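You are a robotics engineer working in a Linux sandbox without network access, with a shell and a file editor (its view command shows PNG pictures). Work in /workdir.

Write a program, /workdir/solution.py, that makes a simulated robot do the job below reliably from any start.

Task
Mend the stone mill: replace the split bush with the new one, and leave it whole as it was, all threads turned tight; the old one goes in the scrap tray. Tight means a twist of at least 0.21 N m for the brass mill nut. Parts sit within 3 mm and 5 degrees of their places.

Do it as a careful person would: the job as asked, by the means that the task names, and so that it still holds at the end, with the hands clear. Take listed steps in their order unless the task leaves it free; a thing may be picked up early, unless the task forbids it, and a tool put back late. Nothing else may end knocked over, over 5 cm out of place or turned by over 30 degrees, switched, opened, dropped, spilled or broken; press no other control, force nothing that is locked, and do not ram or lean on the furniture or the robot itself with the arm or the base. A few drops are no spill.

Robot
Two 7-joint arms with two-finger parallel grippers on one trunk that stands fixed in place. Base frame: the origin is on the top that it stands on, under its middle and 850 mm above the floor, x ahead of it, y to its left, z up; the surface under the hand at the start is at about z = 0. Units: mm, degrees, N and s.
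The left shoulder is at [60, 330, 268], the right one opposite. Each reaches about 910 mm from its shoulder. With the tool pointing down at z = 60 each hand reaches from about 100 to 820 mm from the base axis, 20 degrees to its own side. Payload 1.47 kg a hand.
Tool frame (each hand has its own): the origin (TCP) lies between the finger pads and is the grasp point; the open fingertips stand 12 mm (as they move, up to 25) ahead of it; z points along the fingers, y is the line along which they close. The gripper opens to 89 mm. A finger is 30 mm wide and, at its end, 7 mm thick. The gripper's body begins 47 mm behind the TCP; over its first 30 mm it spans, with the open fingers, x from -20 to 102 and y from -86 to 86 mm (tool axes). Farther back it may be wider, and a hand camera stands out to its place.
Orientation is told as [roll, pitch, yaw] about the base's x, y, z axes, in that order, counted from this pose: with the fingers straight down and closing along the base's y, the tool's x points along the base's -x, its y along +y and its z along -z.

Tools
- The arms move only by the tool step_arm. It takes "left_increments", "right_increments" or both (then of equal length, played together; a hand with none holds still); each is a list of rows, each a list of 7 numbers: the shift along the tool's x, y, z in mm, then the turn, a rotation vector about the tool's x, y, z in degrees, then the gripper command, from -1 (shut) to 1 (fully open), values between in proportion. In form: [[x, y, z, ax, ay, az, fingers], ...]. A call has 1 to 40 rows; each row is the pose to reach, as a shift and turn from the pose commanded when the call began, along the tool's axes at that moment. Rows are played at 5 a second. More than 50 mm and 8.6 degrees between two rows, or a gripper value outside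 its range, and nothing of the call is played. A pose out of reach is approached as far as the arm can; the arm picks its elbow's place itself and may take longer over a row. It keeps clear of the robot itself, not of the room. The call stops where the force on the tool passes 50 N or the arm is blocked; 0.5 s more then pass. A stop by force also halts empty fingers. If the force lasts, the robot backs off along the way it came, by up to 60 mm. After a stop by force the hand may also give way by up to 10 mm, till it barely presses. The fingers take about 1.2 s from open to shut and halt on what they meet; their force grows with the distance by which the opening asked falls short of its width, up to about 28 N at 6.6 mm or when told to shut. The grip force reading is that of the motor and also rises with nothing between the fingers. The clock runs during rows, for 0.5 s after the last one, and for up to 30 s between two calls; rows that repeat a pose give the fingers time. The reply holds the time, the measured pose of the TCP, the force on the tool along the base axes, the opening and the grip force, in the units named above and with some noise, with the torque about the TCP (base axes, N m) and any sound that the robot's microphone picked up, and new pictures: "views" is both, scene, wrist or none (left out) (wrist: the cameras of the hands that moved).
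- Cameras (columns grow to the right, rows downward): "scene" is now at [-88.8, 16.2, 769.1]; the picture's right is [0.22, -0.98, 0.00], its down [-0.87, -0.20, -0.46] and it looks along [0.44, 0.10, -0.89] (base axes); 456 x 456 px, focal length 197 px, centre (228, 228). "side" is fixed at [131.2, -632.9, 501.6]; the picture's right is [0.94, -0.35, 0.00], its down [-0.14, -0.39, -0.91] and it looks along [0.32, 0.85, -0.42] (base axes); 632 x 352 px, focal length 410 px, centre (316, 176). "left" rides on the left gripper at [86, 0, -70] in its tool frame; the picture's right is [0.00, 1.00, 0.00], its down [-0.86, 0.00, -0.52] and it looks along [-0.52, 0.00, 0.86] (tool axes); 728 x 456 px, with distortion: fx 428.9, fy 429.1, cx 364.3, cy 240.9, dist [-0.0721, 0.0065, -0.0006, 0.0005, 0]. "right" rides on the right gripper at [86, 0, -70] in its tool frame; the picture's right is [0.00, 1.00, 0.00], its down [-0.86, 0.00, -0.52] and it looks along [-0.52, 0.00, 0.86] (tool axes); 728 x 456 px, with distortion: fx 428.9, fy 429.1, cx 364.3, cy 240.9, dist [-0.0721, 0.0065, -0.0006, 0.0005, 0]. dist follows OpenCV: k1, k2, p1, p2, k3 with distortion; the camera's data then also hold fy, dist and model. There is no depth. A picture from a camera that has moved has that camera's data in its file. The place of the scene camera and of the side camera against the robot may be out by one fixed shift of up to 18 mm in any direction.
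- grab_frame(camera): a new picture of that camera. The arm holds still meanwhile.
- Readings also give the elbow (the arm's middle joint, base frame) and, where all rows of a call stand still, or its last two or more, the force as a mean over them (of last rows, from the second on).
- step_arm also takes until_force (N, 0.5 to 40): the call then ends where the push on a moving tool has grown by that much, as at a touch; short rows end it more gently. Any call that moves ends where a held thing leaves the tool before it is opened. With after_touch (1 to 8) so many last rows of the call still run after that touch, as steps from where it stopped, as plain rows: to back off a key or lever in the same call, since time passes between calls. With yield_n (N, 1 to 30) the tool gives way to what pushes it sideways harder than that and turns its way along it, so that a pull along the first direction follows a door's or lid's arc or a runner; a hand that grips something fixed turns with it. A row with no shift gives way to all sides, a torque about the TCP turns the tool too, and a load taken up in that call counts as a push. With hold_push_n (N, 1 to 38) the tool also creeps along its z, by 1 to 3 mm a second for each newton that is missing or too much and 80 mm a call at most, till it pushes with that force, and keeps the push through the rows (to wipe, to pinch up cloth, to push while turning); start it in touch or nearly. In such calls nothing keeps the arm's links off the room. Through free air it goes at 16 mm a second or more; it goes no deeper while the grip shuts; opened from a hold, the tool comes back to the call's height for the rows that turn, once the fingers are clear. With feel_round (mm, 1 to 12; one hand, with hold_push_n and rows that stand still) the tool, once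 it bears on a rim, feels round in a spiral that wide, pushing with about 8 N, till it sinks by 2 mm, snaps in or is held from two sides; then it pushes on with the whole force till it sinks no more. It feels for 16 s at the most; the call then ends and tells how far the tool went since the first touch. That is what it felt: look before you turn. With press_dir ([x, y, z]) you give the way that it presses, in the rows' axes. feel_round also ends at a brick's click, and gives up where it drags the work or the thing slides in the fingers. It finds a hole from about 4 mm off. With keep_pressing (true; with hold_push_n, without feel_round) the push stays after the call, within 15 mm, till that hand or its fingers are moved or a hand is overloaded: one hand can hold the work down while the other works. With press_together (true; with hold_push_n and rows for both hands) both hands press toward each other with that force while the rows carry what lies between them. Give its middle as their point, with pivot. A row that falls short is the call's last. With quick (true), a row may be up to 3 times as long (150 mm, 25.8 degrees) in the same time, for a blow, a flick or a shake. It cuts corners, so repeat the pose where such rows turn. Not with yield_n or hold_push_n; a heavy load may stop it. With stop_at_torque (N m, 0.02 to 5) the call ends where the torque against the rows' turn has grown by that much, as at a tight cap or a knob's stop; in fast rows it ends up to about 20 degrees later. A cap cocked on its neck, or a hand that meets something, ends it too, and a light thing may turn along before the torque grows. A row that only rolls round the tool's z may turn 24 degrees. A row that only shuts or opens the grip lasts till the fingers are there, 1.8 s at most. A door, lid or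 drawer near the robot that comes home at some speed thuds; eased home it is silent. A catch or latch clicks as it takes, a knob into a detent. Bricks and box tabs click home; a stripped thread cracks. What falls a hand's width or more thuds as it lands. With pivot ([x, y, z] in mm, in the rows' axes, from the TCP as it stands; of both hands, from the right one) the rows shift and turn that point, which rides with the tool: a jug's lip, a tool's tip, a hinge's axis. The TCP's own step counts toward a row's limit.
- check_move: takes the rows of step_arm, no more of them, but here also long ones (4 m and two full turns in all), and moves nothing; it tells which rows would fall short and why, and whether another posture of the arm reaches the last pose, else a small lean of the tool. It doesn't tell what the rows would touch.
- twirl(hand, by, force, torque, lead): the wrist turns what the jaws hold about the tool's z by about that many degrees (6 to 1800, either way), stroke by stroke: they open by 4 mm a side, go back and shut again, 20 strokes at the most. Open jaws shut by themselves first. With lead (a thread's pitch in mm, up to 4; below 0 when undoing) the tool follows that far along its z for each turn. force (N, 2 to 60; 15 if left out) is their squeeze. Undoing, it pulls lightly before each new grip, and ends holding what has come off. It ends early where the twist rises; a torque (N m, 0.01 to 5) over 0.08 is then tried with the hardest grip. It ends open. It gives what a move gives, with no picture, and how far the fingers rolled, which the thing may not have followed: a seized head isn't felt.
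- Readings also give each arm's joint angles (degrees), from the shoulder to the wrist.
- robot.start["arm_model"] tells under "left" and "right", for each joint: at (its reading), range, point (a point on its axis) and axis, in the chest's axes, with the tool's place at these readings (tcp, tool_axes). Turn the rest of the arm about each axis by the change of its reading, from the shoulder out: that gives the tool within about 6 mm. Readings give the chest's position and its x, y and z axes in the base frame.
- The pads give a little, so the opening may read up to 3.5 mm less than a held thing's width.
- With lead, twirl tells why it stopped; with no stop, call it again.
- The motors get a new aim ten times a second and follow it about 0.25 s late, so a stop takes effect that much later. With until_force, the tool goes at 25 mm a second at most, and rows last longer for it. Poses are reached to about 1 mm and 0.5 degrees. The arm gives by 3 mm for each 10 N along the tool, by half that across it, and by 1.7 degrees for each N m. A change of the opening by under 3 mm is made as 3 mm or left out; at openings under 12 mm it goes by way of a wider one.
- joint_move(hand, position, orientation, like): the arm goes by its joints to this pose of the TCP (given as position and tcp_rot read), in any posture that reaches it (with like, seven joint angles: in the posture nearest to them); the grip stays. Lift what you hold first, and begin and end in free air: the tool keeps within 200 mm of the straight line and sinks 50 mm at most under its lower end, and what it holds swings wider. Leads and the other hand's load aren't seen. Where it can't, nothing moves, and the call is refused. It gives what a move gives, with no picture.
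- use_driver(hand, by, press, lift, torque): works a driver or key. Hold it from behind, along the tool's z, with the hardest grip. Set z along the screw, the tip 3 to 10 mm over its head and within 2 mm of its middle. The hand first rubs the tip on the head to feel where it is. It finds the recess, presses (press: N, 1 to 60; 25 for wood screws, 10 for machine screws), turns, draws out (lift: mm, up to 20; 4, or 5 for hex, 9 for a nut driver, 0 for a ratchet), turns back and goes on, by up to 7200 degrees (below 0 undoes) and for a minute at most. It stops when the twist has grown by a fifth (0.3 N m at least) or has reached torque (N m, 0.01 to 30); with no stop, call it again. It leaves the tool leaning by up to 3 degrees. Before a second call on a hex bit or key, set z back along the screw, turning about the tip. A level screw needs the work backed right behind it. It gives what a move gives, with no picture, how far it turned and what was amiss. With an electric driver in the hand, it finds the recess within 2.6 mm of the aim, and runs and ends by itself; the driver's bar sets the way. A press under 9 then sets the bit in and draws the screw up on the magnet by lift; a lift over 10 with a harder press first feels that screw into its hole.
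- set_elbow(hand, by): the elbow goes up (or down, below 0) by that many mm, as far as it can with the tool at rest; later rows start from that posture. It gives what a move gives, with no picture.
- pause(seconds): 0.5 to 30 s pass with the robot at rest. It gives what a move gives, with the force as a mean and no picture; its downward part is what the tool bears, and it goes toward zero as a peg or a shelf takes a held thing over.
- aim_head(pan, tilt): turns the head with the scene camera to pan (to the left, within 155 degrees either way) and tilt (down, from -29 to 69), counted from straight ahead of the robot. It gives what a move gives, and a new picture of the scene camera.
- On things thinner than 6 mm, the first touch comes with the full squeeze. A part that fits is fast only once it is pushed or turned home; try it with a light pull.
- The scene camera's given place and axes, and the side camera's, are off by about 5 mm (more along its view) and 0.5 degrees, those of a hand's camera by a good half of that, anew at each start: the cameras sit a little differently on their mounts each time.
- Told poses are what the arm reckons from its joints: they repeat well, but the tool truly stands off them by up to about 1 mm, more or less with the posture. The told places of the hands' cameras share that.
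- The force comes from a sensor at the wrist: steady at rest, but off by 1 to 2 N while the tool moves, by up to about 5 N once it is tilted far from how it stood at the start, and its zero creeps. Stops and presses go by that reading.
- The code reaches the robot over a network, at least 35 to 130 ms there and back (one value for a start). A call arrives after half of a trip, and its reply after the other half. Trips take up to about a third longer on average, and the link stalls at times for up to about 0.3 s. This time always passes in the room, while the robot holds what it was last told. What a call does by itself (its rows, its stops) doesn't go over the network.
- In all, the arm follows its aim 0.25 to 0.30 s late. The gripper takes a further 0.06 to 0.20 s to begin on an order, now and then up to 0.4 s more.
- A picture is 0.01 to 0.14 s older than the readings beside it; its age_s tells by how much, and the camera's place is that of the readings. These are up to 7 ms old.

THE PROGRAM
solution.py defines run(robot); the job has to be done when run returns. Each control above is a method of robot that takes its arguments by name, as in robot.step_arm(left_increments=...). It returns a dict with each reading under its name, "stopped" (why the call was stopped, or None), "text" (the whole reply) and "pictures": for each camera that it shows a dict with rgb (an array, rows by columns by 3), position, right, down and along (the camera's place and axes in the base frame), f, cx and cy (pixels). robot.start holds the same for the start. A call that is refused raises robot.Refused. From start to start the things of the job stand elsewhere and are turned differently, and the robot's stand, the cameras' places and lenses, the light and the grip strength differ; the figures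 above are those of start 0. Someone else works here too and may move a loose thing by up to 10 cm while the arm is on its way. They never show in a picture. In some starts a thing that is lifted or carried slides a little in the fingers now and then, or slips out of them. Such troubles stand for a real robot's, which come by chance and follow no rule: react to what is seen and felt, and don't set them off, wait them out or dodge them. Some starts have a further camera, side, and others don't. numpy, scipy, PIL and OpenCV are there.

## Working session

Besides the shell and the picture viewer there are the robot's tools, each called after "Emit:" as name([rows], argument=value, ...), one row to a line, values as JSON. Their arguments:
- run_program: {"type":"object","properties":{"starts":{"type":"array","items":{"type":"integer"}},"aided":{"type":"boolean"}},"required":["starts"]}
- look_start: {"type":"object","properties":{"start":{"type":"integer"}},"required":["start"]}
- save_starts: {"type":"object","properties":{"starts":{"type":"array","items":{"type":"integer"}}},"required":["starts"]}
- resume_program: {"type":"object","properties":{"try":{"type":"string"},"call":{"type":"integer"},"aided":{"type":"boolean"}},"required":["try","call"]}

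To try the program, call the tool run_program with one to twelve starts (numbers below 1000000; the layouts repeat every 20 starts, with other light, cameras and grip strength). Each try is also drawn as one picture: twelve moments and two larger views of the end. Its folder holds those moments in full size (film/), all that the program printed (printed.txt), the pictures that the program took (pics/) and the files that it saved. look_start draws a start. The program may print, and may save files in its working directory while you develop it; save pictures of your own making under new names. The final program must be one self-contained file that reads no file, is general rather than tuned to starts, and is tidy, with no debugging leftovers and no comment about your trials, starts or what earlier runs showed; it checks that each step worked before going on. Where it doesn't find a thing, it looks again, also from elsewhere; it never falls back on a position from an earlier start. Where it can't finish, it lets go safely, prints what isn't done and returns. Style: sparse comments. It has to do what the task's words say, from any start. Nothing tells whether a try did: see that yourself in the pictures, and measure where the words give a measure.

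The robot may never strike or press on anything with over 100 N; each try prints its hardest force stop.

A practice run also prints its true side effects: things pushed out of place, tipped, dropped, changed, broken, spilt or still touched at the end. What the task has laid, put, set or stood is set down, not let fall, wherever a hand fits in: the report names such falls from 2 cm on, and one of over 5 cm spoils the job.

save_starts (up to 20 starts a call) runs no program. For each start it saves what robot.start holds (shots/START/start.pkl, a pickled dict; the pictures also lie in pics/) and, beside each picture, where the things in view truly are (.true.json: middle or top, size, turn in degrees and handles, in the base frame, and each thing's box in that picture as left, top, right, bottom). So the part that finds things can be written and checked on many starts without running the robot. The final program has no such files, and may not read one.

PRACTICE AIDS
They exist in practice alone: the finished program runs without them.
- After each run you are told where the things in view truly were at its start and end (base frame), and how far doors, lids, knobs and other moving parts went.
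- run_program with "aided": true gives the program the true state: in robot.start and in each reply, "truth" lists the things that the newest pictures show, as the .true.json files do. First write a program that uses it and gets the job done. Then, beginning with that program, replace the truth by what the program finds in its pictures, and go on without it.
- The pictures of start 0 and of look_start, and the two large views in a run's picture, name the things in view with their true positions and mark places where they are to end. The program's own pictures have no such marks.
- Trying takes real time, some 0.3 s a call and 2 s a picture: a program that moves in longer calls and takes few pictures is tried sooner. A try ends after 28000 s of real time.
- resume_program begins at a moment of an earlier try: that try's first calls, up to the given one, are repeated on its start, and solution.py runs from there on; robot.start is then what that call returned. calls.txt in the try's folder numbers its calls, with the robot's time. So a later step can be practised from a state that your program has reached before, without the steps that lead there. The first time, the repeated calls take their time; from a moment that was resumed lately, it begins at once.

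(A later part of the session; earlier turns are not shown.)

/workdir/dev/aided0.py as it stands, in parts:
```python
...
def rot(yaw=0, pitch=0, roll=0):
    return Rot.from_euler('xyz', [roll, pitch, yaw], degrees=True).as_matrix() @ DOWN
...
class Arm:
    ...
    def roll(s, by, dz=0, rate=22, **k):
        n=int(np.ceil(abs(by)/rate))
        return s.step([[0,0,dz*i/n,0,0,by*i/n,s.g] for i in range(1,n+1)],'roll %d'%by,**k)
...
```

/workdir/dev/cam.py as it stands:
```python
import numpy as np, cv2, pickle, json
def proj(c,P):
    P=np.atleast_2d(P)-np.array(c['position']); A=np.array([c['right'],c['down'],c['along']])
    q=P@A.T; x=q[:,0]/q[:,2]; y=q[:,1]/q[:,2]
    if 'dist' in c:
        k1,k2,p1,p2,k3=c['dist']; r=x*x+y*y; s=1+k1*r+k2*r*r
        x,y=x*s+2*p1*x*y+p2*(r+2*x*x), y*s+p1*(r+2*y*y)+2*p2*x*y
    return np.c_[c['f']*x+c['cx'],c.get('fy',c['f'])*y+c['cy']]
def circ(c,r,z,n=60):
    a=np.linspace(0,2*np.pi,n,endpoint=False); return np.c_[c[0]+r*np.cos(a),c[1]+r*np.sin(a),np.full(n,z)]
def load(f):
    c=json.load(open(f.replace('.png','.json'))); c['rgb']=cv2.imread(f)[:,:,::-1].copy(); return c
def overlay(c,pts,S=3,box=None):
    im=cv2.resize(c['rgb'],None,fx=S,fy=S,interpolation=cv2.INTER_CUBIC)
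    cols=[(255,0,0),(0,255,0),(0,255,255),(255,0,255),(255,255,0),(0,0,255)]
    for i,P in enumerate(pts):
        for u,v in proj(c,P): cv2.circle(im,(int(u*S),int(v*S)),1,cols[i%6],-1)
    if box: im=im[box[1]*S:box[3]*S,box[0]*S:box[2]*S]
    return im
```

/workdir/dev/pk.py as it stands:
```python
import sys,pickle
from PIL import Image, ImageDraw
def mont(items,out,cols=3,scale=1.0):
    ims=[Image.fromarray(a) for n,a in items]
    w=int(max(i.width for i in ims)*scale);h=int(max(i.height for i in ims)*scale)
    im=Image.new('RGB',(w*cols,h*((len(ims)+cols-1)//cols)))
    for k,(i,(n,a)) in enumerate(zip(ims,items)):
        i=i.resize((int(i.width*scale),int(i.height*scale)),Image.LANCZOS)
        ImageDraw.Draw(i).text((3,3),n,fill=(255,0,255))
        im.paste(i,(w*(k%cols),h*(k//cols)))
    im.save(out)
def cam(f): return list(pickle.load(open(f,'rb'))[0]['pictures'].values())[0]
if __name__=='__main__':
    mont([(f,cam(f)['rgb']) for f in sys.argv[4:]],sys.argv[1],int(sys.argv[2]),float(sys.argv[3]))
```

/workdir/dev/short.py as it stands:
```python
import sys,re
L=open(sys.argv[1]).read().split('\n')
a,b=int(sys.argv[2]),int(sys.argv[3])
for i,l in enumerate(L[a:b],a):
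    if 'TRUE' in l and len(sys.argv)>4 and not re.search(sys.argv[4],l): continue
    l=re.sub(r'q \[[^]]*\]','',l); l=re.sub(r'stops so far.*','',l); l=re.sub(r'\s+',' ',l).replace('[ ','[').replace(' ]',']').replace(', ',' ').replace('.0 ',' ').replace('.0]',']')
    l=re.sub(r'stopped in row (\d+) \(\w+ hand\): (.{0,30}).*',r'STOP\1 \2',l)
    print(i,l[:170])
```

```bash
cd /workdir && python3 dev/short.py runs/005_start0/printed.txt 95 275 'nut|bed|bush|millstone' | grep -v -E '^[0-9]+ (left|right|chest|head|time)' | sed -e 's/err \[[^]]*\]//' -e 's/ T \[[^]]*\]//' -e 's/the force on the tool changed//' | cut -c1-125 | awk '(NR>8 && NR<22) || NR>58' | head -100
```

```text
103 r grip [333.4 113 148.1]  [-0.1 0 75.6] F [3.9 0.4 -0.2] gap 28.8 27.8 t 139.6 
104 r roll -270 [333.1 113.3 148.2]  [0 0 -14] F [3. -1.8 -0.3] gap 28.8 27.9 t 142.8 
105  TRUE brass mill nut [333 113 133] -177 0
106 r go [333 113.4 151]  [0 0.1 -14] F [3. -1.2 -2.] gap 28.8 28 t 143.7 
107  TRUE brass mill nut [333 114 136] -177 0
108 r go [331.9 113.2 163.9]  [0 0.2 -14.3] F [0.3 0.2 -1.1] gap 28.8 28.2 t 144.9 
109  TRUE brass mill nut [332 114 149] -177 0
110 r go [331.8 113.5 163.8]  [-0.4 0 -99.7] F [0.4 0.1 -1.] gap 28.8 28.1 t 147.8 
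111  TRUE brass mill nut [332 114 149] 98 0
112 r go [410.1 -11.7 163.4]  [0.2 0 140.2] F [0.3 -0.1 -1.] gap 28.8 27.6 t 151.3 
113  TRUE brass mill nut [410 -12 148] -22 0
114 r go [409.7 -11.7 46]  [0.1 0 140.4] F [0.3 -0.1 -0.7] gap 28.8 27.9 t 153.1 
115  TRUE brass mill nut [410 -11 31] -22 0
153 r grip [332.5 -130.4 60.5]  [-0.2 -0.1 -130.1] F [0.4 0.2 -0.2] gap 48.7 0 t 197.6 
154 r go [332.3 -129.7 150.4]  [-0.1 0 -130] F [0.1 -0.1 0.] gap 48.7 0 t 199 
155 r go [332.8 -130.1 299.8]  [-0.2 0 -130.1] F [0.7 -0.1 -0.4] gap 48.7 0.1 t 200.4 
156 r go [329.6 -598.8 432.1]  [0.4 -0.1 -150.2] F [0.2 0. -0.3] gap 48.7 0.1 t 204.3 
157 l go [390.5 420.5 249.7]  [-0.3 0 -164.5] F [-0.2 0.2 0.5] gap 44.9 0.1 t 206.4 
158  check every row is in reach
159 l go [255.5 383.1 115.8]  [-0.3 0.2 -164.6] F [-0.2 0. 0.2] gap 44.9 0.1 t 208.1 
160 l go [255.4 383.4 56.6]  [-0.2 0 -164.6] F [-0.3 0.3 0.7] gap 44.9 0.1 t 209.5 
161 l grip [255.2 383.2 56.1]  [-0.2 0 -164.6] F [0.1 0. 0.1] gap 21.1 28.1 t 211.1 
162 l go [269.7 387.4 120.8]  [-0.2 0.1 -164.6] F [-0.3 0.2 0.2] gap 21.1 27.9 t 212.7 
163  TRUE new bush [269 387 101] -90 0
164 l go [303.5 396.6 190.2]  [-0.2 -0.1 -164.6] F [-0.1 0.3 0.] gap 21.1 28.3 t 214.5 
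165  TRUE new bush [303 397 170] -90 0
166 l go [336.6 114.4 189.8]  [-0.2 0 -164.6] F [-0.2 -0.1 0.2] gap 21.1 28.3 t 218.2 
167  TRUE new bush [337 115 170] -90 0
168 l go [335.9 113.1 180.3]  [-0.2 0 -164.6] F [0. 0.2 0.1] gap 21.1 27.3 t 220.2 
169  TRUE new bush [336 113 160] -90 0
170 l go [337.1 112.9 175.6]  [-0.2 0 -164.6] F [-0.4 -0.1 0.5] gap 20.9 27.8 t 221.9 STOP6  
171  TRUE new bush [338 113 156] -98 1
172 l feel [332.4 112.9 107.6]  [0.4 0.6 -164.1] F [-0.6 0.3 1.] gap 20.4 27.4 t 231.6 the left tool went since the first tou
173  TRUE top millstone [392 297 41] -90 0
174  TRUE new bush [333 113 88] -97 0
195 the left tool went since the first touch: [-4.8 -0.1 -67.9]
199 STOP5 it sank and bears again or is 
200 l go [332.7 112.5 107.6]  [0.4 0.6 -164.2] F [-0.3 0.3 0.7] gap 20.4 27.7 t 232.6 STOP2  
201  TRUE new bush [334 113 88] -97 0
202 l grip [332.7 112.5 107.5]  [0.4 0.6 -164.2] F [-0.2 0. 0.1] gap 44.9 0.1 t 233.9 
203  TRUE new bush [334 112 88] -97 0
204 l go [333.2 112.4 188.3]  [0.5 0.7 -164.2] F [-0.2 -0.1 -0.1] gap 44.9 0.1 t 235.7 
205 l go [335.4 113.8 400.5]  [0.5 0.6 -164.1] F [0.1 -0.2 0.1] gap 44.9 0 t 237.6 
206 l go [331.5 600.8 428.7]  [0.3 -0.2 149.7] F [-0.1 0.2 0.1] gap 44.9 0.1 t 240.9 
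207 r go [337 112 296]  [0 -0.6 -90.3] F [0.1 0. -0.3] gap 70.8 0 t 246.2 
208 r go [393.2 277 175.6]  [0.1 -0.7 -90.2] F [-0.2 0.3 0.4] gap 70.8 0.1 t 247.9 
209 r go [394 276 124.1]  [0.1 -0.4 -90.2] F [0.3 0. 1.] gap 70.8 0.1 t 248.9 
210 r go [394.8 275 62.9]  [0.1 -0.5 -90.2] F [0.1 -0.4 -0.2] gap 70.8 0 t 250.4 
211 r grip [393.8 275.7 64.2]  [0.1 -0.1 -90.1] F [0.4 1.8 0.8] gap 48 27.8 t 252.3 
212  TRUE top millstone [394 297 41] -90 0
213 r go [393.7 277.5 191.2]  [0.2 -0.3 -90.2] F [-0.1 -0.4 -6.5] gap 48 27.4 t 255.4 
214  TRUE top millstone [393 299 168] -90 0
215 r go [336.2 111.8 191.8]  [0.1 -0.3 -90.2] F [-0.1 -0.1 -7.] gap 48 27.5 t 257.8 
216  TRUE top millstone [336 133 168] -90 0
217  TRUE top millstone [336 133 169] -90 0
218 r go [336.1 111.3 158.7]  [-0.3 -0.8 -90.1] F [-1.7 -1.1 -6.2] gap 48 27.5 t 260.5 STOP10  
219  TRUE top millstone [336 132 135] -90 1
220  TRUE new bush [334 113 88] -92 0
221 r grip [336.7 111.9 158.8]  [0.1 -0.2 -90.1] F [0.2 0.1 -0.1] gap 70.8 0 t 261.7 
222  TRUE top millstone [332 130 93] -88 0
223  TRUE new bush [333 113 88] -101 0
225 r go [335.2 112.9 180.2]  [0.1 -0.2 -90.1] F [0.2 0.2 -0.3] gap 70.8 0.1 t 262.5 
226 r go [409.4 -11.5 179.8]  [-0.4 0.1 139.9] F [0.2 0.2 0.] gap 48.7 0 t 266.5 
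227 r go [410.8 -10.4 79.7]  [-0.3 0.1 140.1] F [0.4 -0.1 -0.2] gap 48.7 0.1 t 267.7 
228 r go [410.7 -9.7 33.3]  [-0.3 0.1 140.1] F [0.3 -0.2 -0.3] gap 48.7 0 t 269.3 
229 r grip [410.6 -10.1 34]  [-0.4 0.1 140.1] F [-0.1 -0.3 0.1] gap 28.8 28.5 t 270.7 
230  TRUE brass mill nut [411 -10 18] -24 0
231 r go [409.8 -10.9 169.5]  [-0.3 0.1 140.1] F [0.4 0. -0.7] gap 28.8 27.9 t 273.4 
232  TRUE brass mill nut [410 -11 153] -24 0
233 r go [335.5 113.1 170.2]  [-0.1 0.7 -130] F [0.3 -0.2 -0.8] gap 28.8 28.6 t 276.6 
234  TRUE brass mill nut [336 114 154] 66 1
235 r roll -116 [335.4 113.2 169.6]  [0.3 -0.5 -13.4] F [0.5 -0.2 -0.9] gap 28.8 27.7 t 278.3 
236  TRUE brass mill nut [335 113 153] -177 1
237 r go [336 113 159.5]  [0.5 -0.2 -13.5] F [0.2 0. -0.8] gap 28.8 28.1 t 279.3 
238  TRUE brass mill nut [336 113 143] -177 1
239 r go [335.9 113.7 153.8]  [0.5 -0.3 -13.5] F [0. -0.2 0.3] gap 28.8 27.3 t 281.9 STOP10  
240  TRUE brass mill nut [336 114 138] -177 1
241 r go [335.9 113.7 153.8]  [0.5 -0.2 -13.5] F [-0.3 -0.7 2.4] gap 28.8 27.7 t 282.7 
242 r roll 270 [336.2 113.2 153.8]  [-0.3 -0.3 76.2] F [-0.5 -1.2 4.2] gap 28.8 27.8 t 288.5 
243  TRUE brass mill nut [336 113 138] -87 0
244 r go [335.6 113.7 154.5]  [-0.3 -0.3 76.5] F [0.2 -0.3 -0.5] gap 28.8 27.5 t 289.4 
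245  TRUE brass mill nut [336 114 139] -87 0
246 r go [335.6 113.9 153.7]  [-0.3 -0.3 76.5] F [-0.3 -0.4 1.7] gap 28.8 27.9 t 290.2 
247  TRUE brass mill nut [336 114 138] -87 0
248 r grip [335.7 113.5 152.9]  [-0.3 -0.3 76.5] F [0.4 0. 0.] gap 44.9 0.1 t 291.4 
249  TRUE brass mill nut [338 116 133] -88 32
250 r roll -270 [335.8 113.3 152]  [0.5 -0.3 -13.5] F [0. 0. -0.3] gap 44.9 0.1 t 295.3 
251 r grip [336.1 115 153.7]  [0.8 -0.4 -13.5] F [1. 3. 1.8] gap 31.2 27.8 t 296.7 
252  TRUE brass mill nut [337 115 133] -90 27
253 r go [336.1 115 153.7]  [0.9 -0.4 -13.5] F [0.9 3. 1.8] gap 31.2 27.8 t 297.5 
255 r roll 270 [336.8 113.1 153.3]  [1 0.1 -53.4] F [-0.1 0.3 0.2] gap 31.2 27.6 t 299.1 STOP4 the torque grew by the amount 
256  TRUE brass mill nut [337 113 133] -130 24
257 r roll 1 [336.8 113.1 153.3]  [1.1 0.1 -54.7] F [-0.3 0.2 0.3] gap 31.2 27.6 t 299.9 
258  TRUE brass mill nut [337 113 133] -131 24
259 r roll 1 [336.8 113 153.4]  [1.1 0 -56.4] F [0. 0.1 0.2] gap 31.2 28 t 300.7 
260  TRUE brass mill nut [337 113 133] -133 24
261 r roll 1 [336.8 113 153.5]  [1.1 0 -57.7] F [0. -0.4 0.2] gap 31.2 27.7 t 301.4 
262  TRUE brass mill nut [337 113 133] -134 24
263 r roll 1 [336.9 112.9 153.5]  [1 0 -59.2] F [0.2 -0.5 0.3] gap 31.2 28.2 t 302.2 
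264  TRUE brass mill nut [337 112 133] -136 24
```

```bash
cd /workdir
cd runs/005_start0 && ls *.pkl | tr '\n' ' ' && python3 ../../dev/pk.py ../../v1.png 4 0.62 02_cal.pkl 03_cal.pkl 04_cal.pkl 14_nutheld.pkl 15_nutdown.pkl 24_tray.pkl ../005_start19/27_new.pkl ../005_start19/28_new.pkl ../005_start19/30_newheld.pkl 32_newon.pkl 36_stone.pkl 39_nutheld.pkl
```

```text
01_scene.pkl 02_cal.pkl 03_cal.pkl 04_cal.pkl 05_cal.pkl 06_cal.pkl 07_cal.pkl 08_cal.pkl 09_cal.pkl 10_cal.pkl 11_cal.pkl 12_nutgrip.pkl 13_nutheld.pkl 14_nutheld.pkl 15_nutdown.pkl 16_stone.pkl 17_stoneheld.pkl 18_stoneheld.pkl 19_stoneheld.pkl 20_stonedown.pkl 21_old.pkl 22_oldheld.pkl 23_oldheld.pkl 24_tray.pkl 25_olddown.pkl 26_scene.pkl 27_new.pkl 28_new.pkl 29_newheld.pkl 30_newheld.pkl 31_newheld.pkl 32_newon.pkl 33_stonedown.pkl 34_stoneheld.pkl 35_stoneheld.pkl 36_stone.pkl 37_nutdown.pkl 38_nutheld.pkl 39_nutheld.pkl 40_nutheld.pkl 41_end.pkl 
```

View /workdir/v1.png

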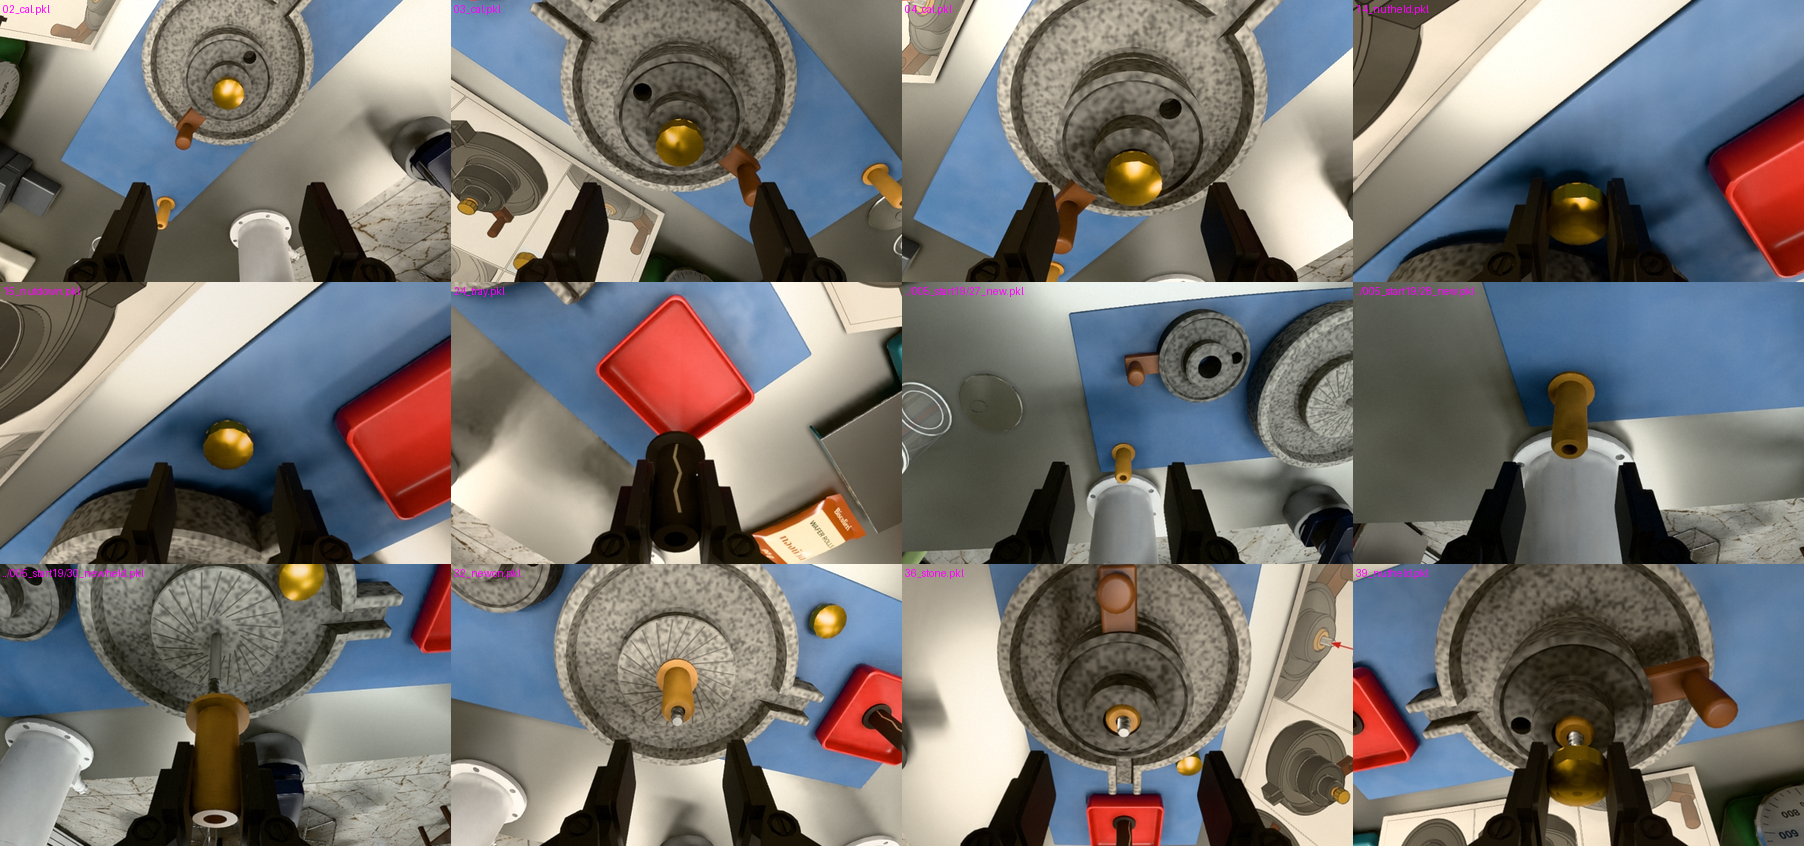

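```bash
cd /workdir && cat > dev/hues.py <<'E'
import sys,glob; sys.path.insert(0,'dev')
from cam import *
from pk import mont
def hsv(rgb): return cv2.cvtColor(cv2.GaussianBlur(rgb.astype(np.float32)/255,(0,0),0.8),cv2.COLOR_RGB2HSV)
items=[]
for f in ['005_start0/04_cal','005_start0/14_nutheld','005_start0/15_nutdown','005_start19/28_new','005_start19/30_newheld','005_start0/39_nutheld','005_start0/21_old','005_start19/20_stonedown']:
    c=list(pickle.load(open('runs/'+f+'.pkl','rb'))[0]['pictures'].values())[0]
    H=hsv(c['rgb']); h,s,v=H[...,0],H[...,1],H[...,2]
    rgb=cv2.GaussianBlur(c['rgb'].astype(np.float32),(0,0),0.8); sat=(rgb.max(2)-rgb.min(2))/(rgb.max(2)+12)
    col=np.zeros(h.shape+(3,))
    for lo,hi,cc in [(0,10,(255,0,0)),(10,28,(255,0,255)),(28,33,(0,0,255)),(33,39,(0,255,255)),(39,44,(0,255,0)),(44,80,(255,255,0)),(80,345,(90,90,90)),(345,361,(255,0,0))]:
        col[(h>=lo)&(h<hi)]=cc
    col*=np.select([sat>.55,sat>.4,sat>.25],[1,.6,.3],0)[...,None]
    items.append((f,col.astype(np.uint8)))
mont(items,'v1.png',4,0.62)
E
python3 dev/hues.py
```

```text
(no output)
```

View /workdir/v1.png

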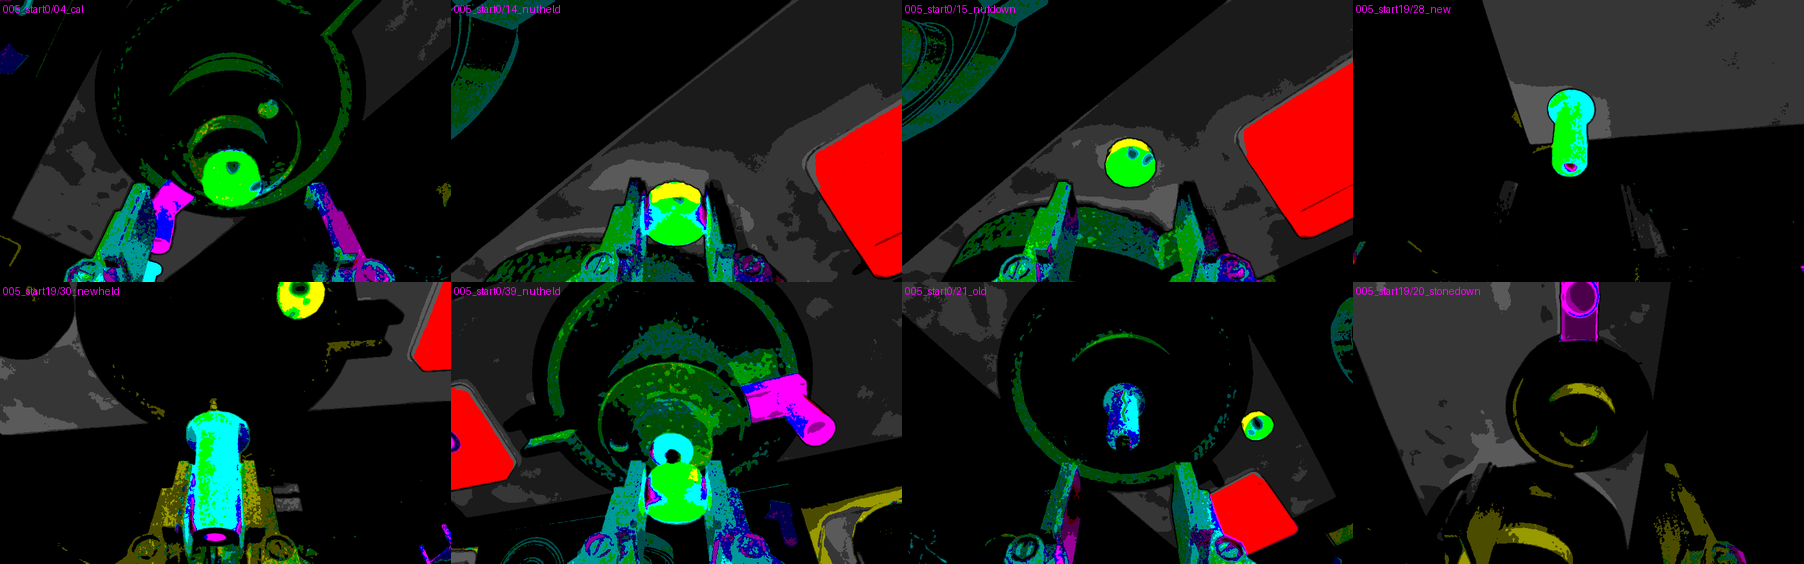

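```bash
cd /workdir && mkdir -p src && cat > src/a_vision.py <<'E'
"""Mend the stone mill: take off nut and top stone, swap the bush, put it together again."""
import cv2
import numpy as np
from scipy.optimize import least_squares
from scipy.spatial.transform import Rotation

UP = np.array([0.0, 0.0, 1.0])
SHOULDER = {'left': np.array([60.0, 330.0]), 'right': np.array([60.0, -330.0])}

# Heights above the table and sizes of the parts, in mm.
BOARD, TRAY_FLOOR, TRAY_RIM, TROUGH, BED_RIM, BED_TOP = 8.0, 12.0, 33.0, 38.0, 48.0, 60.0
NUT_SEAT, THREAD_START, SPINDLE_TOP = 116.0, 124.2, 128.0
PITCH = 1.25
HANDLE = 77.0


def unit(v):
    return np.asarray(v, float) / max(np.linalg.norm(v), 1e-9)


def wrap(angle):
    return (angle + 180) % 360 - 180


def turn(axis, degrees):
    return Rotation.from_rotvec(unit(axis) * degrees, degrees=True).as_matrix()


def heading(v):
    return np.degrees(np.arctan2(v[1], v[0]))


def swing(a, b):
    """The least rotation that takes direction a to direction b."""
    axis = np.cross(a, b)
    angle = np.degrees(np.arctan2(np.linalg.norm(axis), np.dot(a, b)))
    return turn(axis if np.linalg.norm(axis) > 1e-9 else np.cross(a, [0.6, 0.8, 0.1]), angle)


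class Pose:
    def __init__(self, p, R=None):
        self.p = np.array(p, float)
        self.R = np.eye(3) if R is None else np.array(R, float)

    def __call__(self, points):
        return np.asarray(points, float) @ self.R.T + self.p

    def __mul__(self, other):
        return Pose(self(other.p), self.R @ other.R)

    def inverse(self):
        return Pose(-self.R.T @ self.p, self.R.T)

    def shifted(self, by):
        return Pose(self.p + by, self.R)

    @property
    def axis(self):
        return self.R[:, 2]

    @property
    def tilt(self):
        return np.degrees(np.arccos(np.clip(self.R[2, 2], -1, 1)))


def lathe(profile, x=0.0, n=24):
    a = np.linspace(0, 2 * np.pi, n, endpoint=False)
    return np.vstack([np.c_[x + r * np.cos(a), r * np.sin(a), np.full(n, z)] for r, z in profile])


def box(xs, ys, zs):
    return np.array([[x, y, z] for x in xs for y in ys for z in zs], float)


# Each shape is a list of convex pieces, with its origin in the middle of the part's foot.
BUSH = [lathe([(17, 0), (17, 3)]), lathe([(11, 3), (11, 54), (9.5, 56)])]
SHAPE = {
    'nut': [lathe([(14.8, 0), (14.8, 12), (12, 15.5), (7, 18.3), (1, 19.5)])],
    'new bush': BUSH,
    'old bush': BUSH,
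    'crank': [box((48, 87), (-11, 11), (14, 26)), lathe([(9, 26), (9, 63), (7, 66)], HANDLE)],
    'bore': [lathe([(12, 54)])],
    'stone': [lathe([(50, 0), (50, 36)], n=48), lathe([(24, 36), (24, 54)])],
    'bed': [lathe([(100, 0), (104, 30), (104, 40)], n=96)],
    'tray': [np.vstack([box((-50, 50), (-52, 52), (25,)), box((-42, 42), (-60, 60), (25,)),
                        box((-47, 47), (-57, 57), (0, 25))])],
}


def tip_reach(gap):
    """How far the fingertips stand ahead of the TCP at this opening."""
    return np.sqrt(55 ** 2 - (gap / 2 - 9) ** 2) - 30


def finger_pieces(gap):
    tip, y = tip_reach(gap), gap / 2
    return [box(xs, (side * y, side * (y + thick)), zs) for side in (-1, 1) for xs, thick, zs in (
        ((-15, 15), 8, (tip, -40)), ((-16, 16), 16, (tip - 18, -40)), ((-18, 20), 40, (tip - 42, -50)))]


def balanced(rgb):
    """The picture with the colour cast of its grey things taken out at each level of brightness."""
    img = cv2.GaussianBlur(rgb.astype(np.float32), (0, 0), 0.8)
    sample = img[::3, ::3].reshape(-1, 3)
    spread = (sample.max(1) - sample.min(1)) / (sample.max(1) + 40)
    bluish = sample[:, 2] > 1.12 * sample[:, 0] + 6
    grey = sample[(spread < 0.36) & ~bluish]
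    levels, casts = [0.0], [np.zeros(2)]
    for low, high in ((6, 20), (20, 45), (45, 80), (80, 130), (130, 190), (190, 240)):
        some = grey[(grey[:, 1] >= low) & (grey[:, 1] < high)]
        if len(some) > 150:
            levels.append(np.median(some[:, 1]))
            casts.append(np.median(some[:, [0, 2]] - some[:, [1]], axis=0))
    for channel, cast in zip((0, 2), np.array(casts).T):
        img[..., channel] -= np.interp(img[..., 1], levels, cast)
    return np.clip(img, 0, 255)


class View:
    """A picture with its camera, corrected by fix (shift and turn in the camera's axes)."""

    def __init__(self, picture, fix=np.zeros(6), tool=None, gap=None):
        self.told = Pose(picture['position'], np.array([picture[k] for k in ('right', 'down', 'along')]).T)
        self.correct(fix)
        self.f = picture['f']
        self.K = np.array([[self.f, 0, picture['cx']], [0, picture.get('fy', self.f), picture['cy']], [0, 0, 1]])
        self.dist = np.array(picture.get('dist', np.zeros(5)), float)
        self.img = balanced(np.asarray(picture['rgb']))
        self.hue = cv2.cvtColor(self.img / 255, cv2.COLOR_RGB2HSV)[..., 0]
        self.value = self.img.max(2)
        self.sat = (self.value - self.img.min(2)) / (self.value + 25)
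        self.tool = tool
        self.hidden = np.zeros(self.value.shape, bool)
        if tool is not None:
            self.hide(finger_pieces(gap), tool, 2 if np.any(fix) else 10)

    def correct(self, fix):
        self.camera = self.told * Pose(fix[:3], Rotation.from_rotvec(fix[3:], degrees=True).as_matrix())

    def flat(self, points):
        q = (np.atleast_2d(points) - self.camera.p) @ self.camera.R
        return q[:, :2] / np.maximum(q[:, 2:], 5.0)

    def pixels(self, points):
        q = np.clip(self.flat(points), -1.6, 1.6)
        return cv2.projectPoints(np.c_[q, np.ones(len(q))], np.zeros(3), np.zeros(3), self.K, self.dist)[0][:, 0]

    def undistort(self, pixels):
        return cv2.undistortPoints(np.array(pixels, float).reshape(-1, 1, 2), self.K, self.dist)[:, 0]

    def on_plane(self, pixel, z):
        ray = self.camera.R @ np.r_[self.undistort(pixel)[0], 1]
        return self.camera.p + ray * (z - self.camera.p[2]) / min(ray[2], -0.05)

    def draw(self, pieces, pose):
        mask = np.zeros(self.value.shape, np.uint8)
        for piece in pieces:
            hull = cv2.convexHull(np.round(self.pixels(pose(piece)) * 8).astype(np.int32))
            cv2.fillConvexPoly(mask, hull, 1, shift=3)
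        return mask > 0

    def hide(self, pieces, pose, margin):
        self.hidden |= grown(self.draw(pieces, pose), margin)

    def tinted(self, low, high, sat):
        return ((self.hue - low) % 360 <= high - low) & (self.sat > sat)

    @property
    def blue(self):
        return self.tinted(190, 245, 0.13)

    def masks(self, name):
        """Masks in one of which the named thing stands out."""
        if name in ('nut', 'new bush'):
            return [self.tinted(28, 85, sat) for sat in (0.42, 0.28)]
        if name == 'crank':
            return [self.tinted(5, 31, sat) for sat in (0.2, 0.35)]
        if name == 'tray':
            return [self.tinted(-20, 12, 0.25)]
        return [(self.value < level) & ~self.tinted(190, 245, 0.2) for level in (16, 26, 40, 58, 80)]

    def blobs(self, name, least=30):
        for mask in self.masks(name):
            mask = cv2.morphologyEx((mask & ~self.hidden).astype(np.uint8), cv2.MORPH_CLOSE, np.ones((3, 3)))
            if self.tool is not None:
                mask = cv2.morphologyEx(mask, cv2.MORPH_OPEN, np.ones((3, 3)))
            for contour in cv2.findContours(mask, cv2.RETR_EXTERNAL, cv2.CHAIN_APPROX_NONE)[0]:
                if cv2.contourArea(contour) >= least:
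                    yield Blob(self, contour)

    def usable(self, pixels):
        """Those edge pixels that border neither on the picture's frame nor on what is hidden."""
        bad = grown(self.hidden, 3)
        bad[:3] = bad[-3:] = bad[:, :3] = bad[:, -3:] = True
        return pixels[~bad[pixels[:, 1], pixels[:, 0]]]

    def distance(self, pieces, pose, edge):
        """Signed distance in pixels of the edge points from the silhouette of the pieces."""
        each = []
        for piece in pieces:
            corners = self.flat(pose(piece))
            hull = corners[cv2.convexHull(corners.astype(np.float32), returnPoints=False)[:, 0]]
            side = np.roll(hull, -1, 0) - hull
            normal = np.c_[side[:, 1], -side[:, 0]] / np.maximum(np.hypot(*side.T), 1e-12)[:, None]
            each.append((edge @ normal.T - (normal * hull).sum(1)).max(1))
        return np.min(each, 0) * self.f + 0.5


def grown(mask, by):
    kernel = cv2.getStructuringElement(cv2.MORPH_ELLIPSE, (2 * by + 1, 2 * by + 1))
    return cv2.dilate(mask.astype(np.uint8), kernel) > 0


class Blob:
    def __init__(self, view, contour):
        self.view, self.contour = view, contour
        self.area = cv2.contourArea(contour)
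        moments = cv2.moments(contour)
        self.centre = np.array([moments['m10'], moments['m01']]) / moments['m00']

    @property
    def edge(self):
        pixels = self.view.usable(self.contour[:, 0])
        return self.view.undistort(pixels[::len(pixels) // 150 + 1]) if len(pixels) else np.zeros((0, 2))

    def overlap(self, pieces, pose):
        own = cv2.drawContours(np.zeros(self.view.value.shape, np.uint8), [self.contour], 0, 1, -1) > 0
        model = self.view.draw(pieces, pose) & ~self.view.hidden
        return (own & model).sum() / max((own | model).sum(), 1)


def fit(sightings, pose_of, spread):
    """Fit pose_of(x) to (view, pieces, edge) sightings; spread is how far each x may plausibly be from 0."""
    spread = np.r_[spread, 0.3]

    def misses(x):
        pose = pose_of(x[:-1])
        return np.concatenate([v.distance(pieces, pose, edge) - x[-1] for v, pieces, edge in sightings])

    x = np.zeros(len(spread))
    for soft, loss in ((4.0, 'soft_l1'), (1.0, 'cauchy')):
        x = least_squares(lambda x: np.r_[misses(x), x / spread], x, loss=loss, f_scale=soft,
                          diff_step=1e-4, x_scale=np.minimum(spread, 5), xtol=1e-3, ftol=1e-3, max_nfev=25).x
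    return pose_of(x[:-1]), float(np.mean(np.minimum(np.abs(misses(x)), 4)))
E
cat > dev/data.py <<'E'
import sys,glob,pickle,numpy as np,cv2
sys.path.insert(0,'/workdir/src'); sys.path.insert(0,'/workdir/dev')
from a_vision import *
from pk import mont
def load(f,fix=np.zeros(6)):
    d,p,R,seen,gap=pickle.load(open(f,'rb')); (cn,c),=d['pictures'].items()
    v=View(c,fix,Pose(p,R),gap) if cn in('left','right') else View(c)
    v.cn,v.seen,v.rgb,v.name=cn,seen,c['rgb'],f.split('/')[-1][:-4]; return v
def paint(v,items,pts=()):
    im=v.rgb.copy()
    for m,col in items:
        cs=cv2.findContours(m.astype(np.uint8),cv2.RETR_LIST,cv2.CHAIN_APPROX_NONE)[0]; cv2.drawContours(im,cs,-1,col,1)
    return im
E
cat > dev/t1.py <<'E'
from data import *
items=[]
for f in ['005_start0/04_cal','005_start0/14_nutheld','005_start19/30_newheld','005_start0/39_nutheld','005_start0/21_old','005_start19/20_stonedown']:
    v=load('runs/'+f+'.pkl',np.array([0,0,1e-6,0,0,0]))
    v.rgb=v.img.astype(np.uint8)
    items.append((f,paint(v,[(v.hidden,(255,0,0)),(v.masks('nut')[0],(0,255,0)),(v.masks('crank')[0],(255,0,255)),(v.blue,(0,255,255)),(v.masks('bore')[2]&~v.hidden,(255,255,0))])))
mont(items,'v1.png',3,0.9)
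E
python3 dev/t1.py
```

```text
(no output)
```

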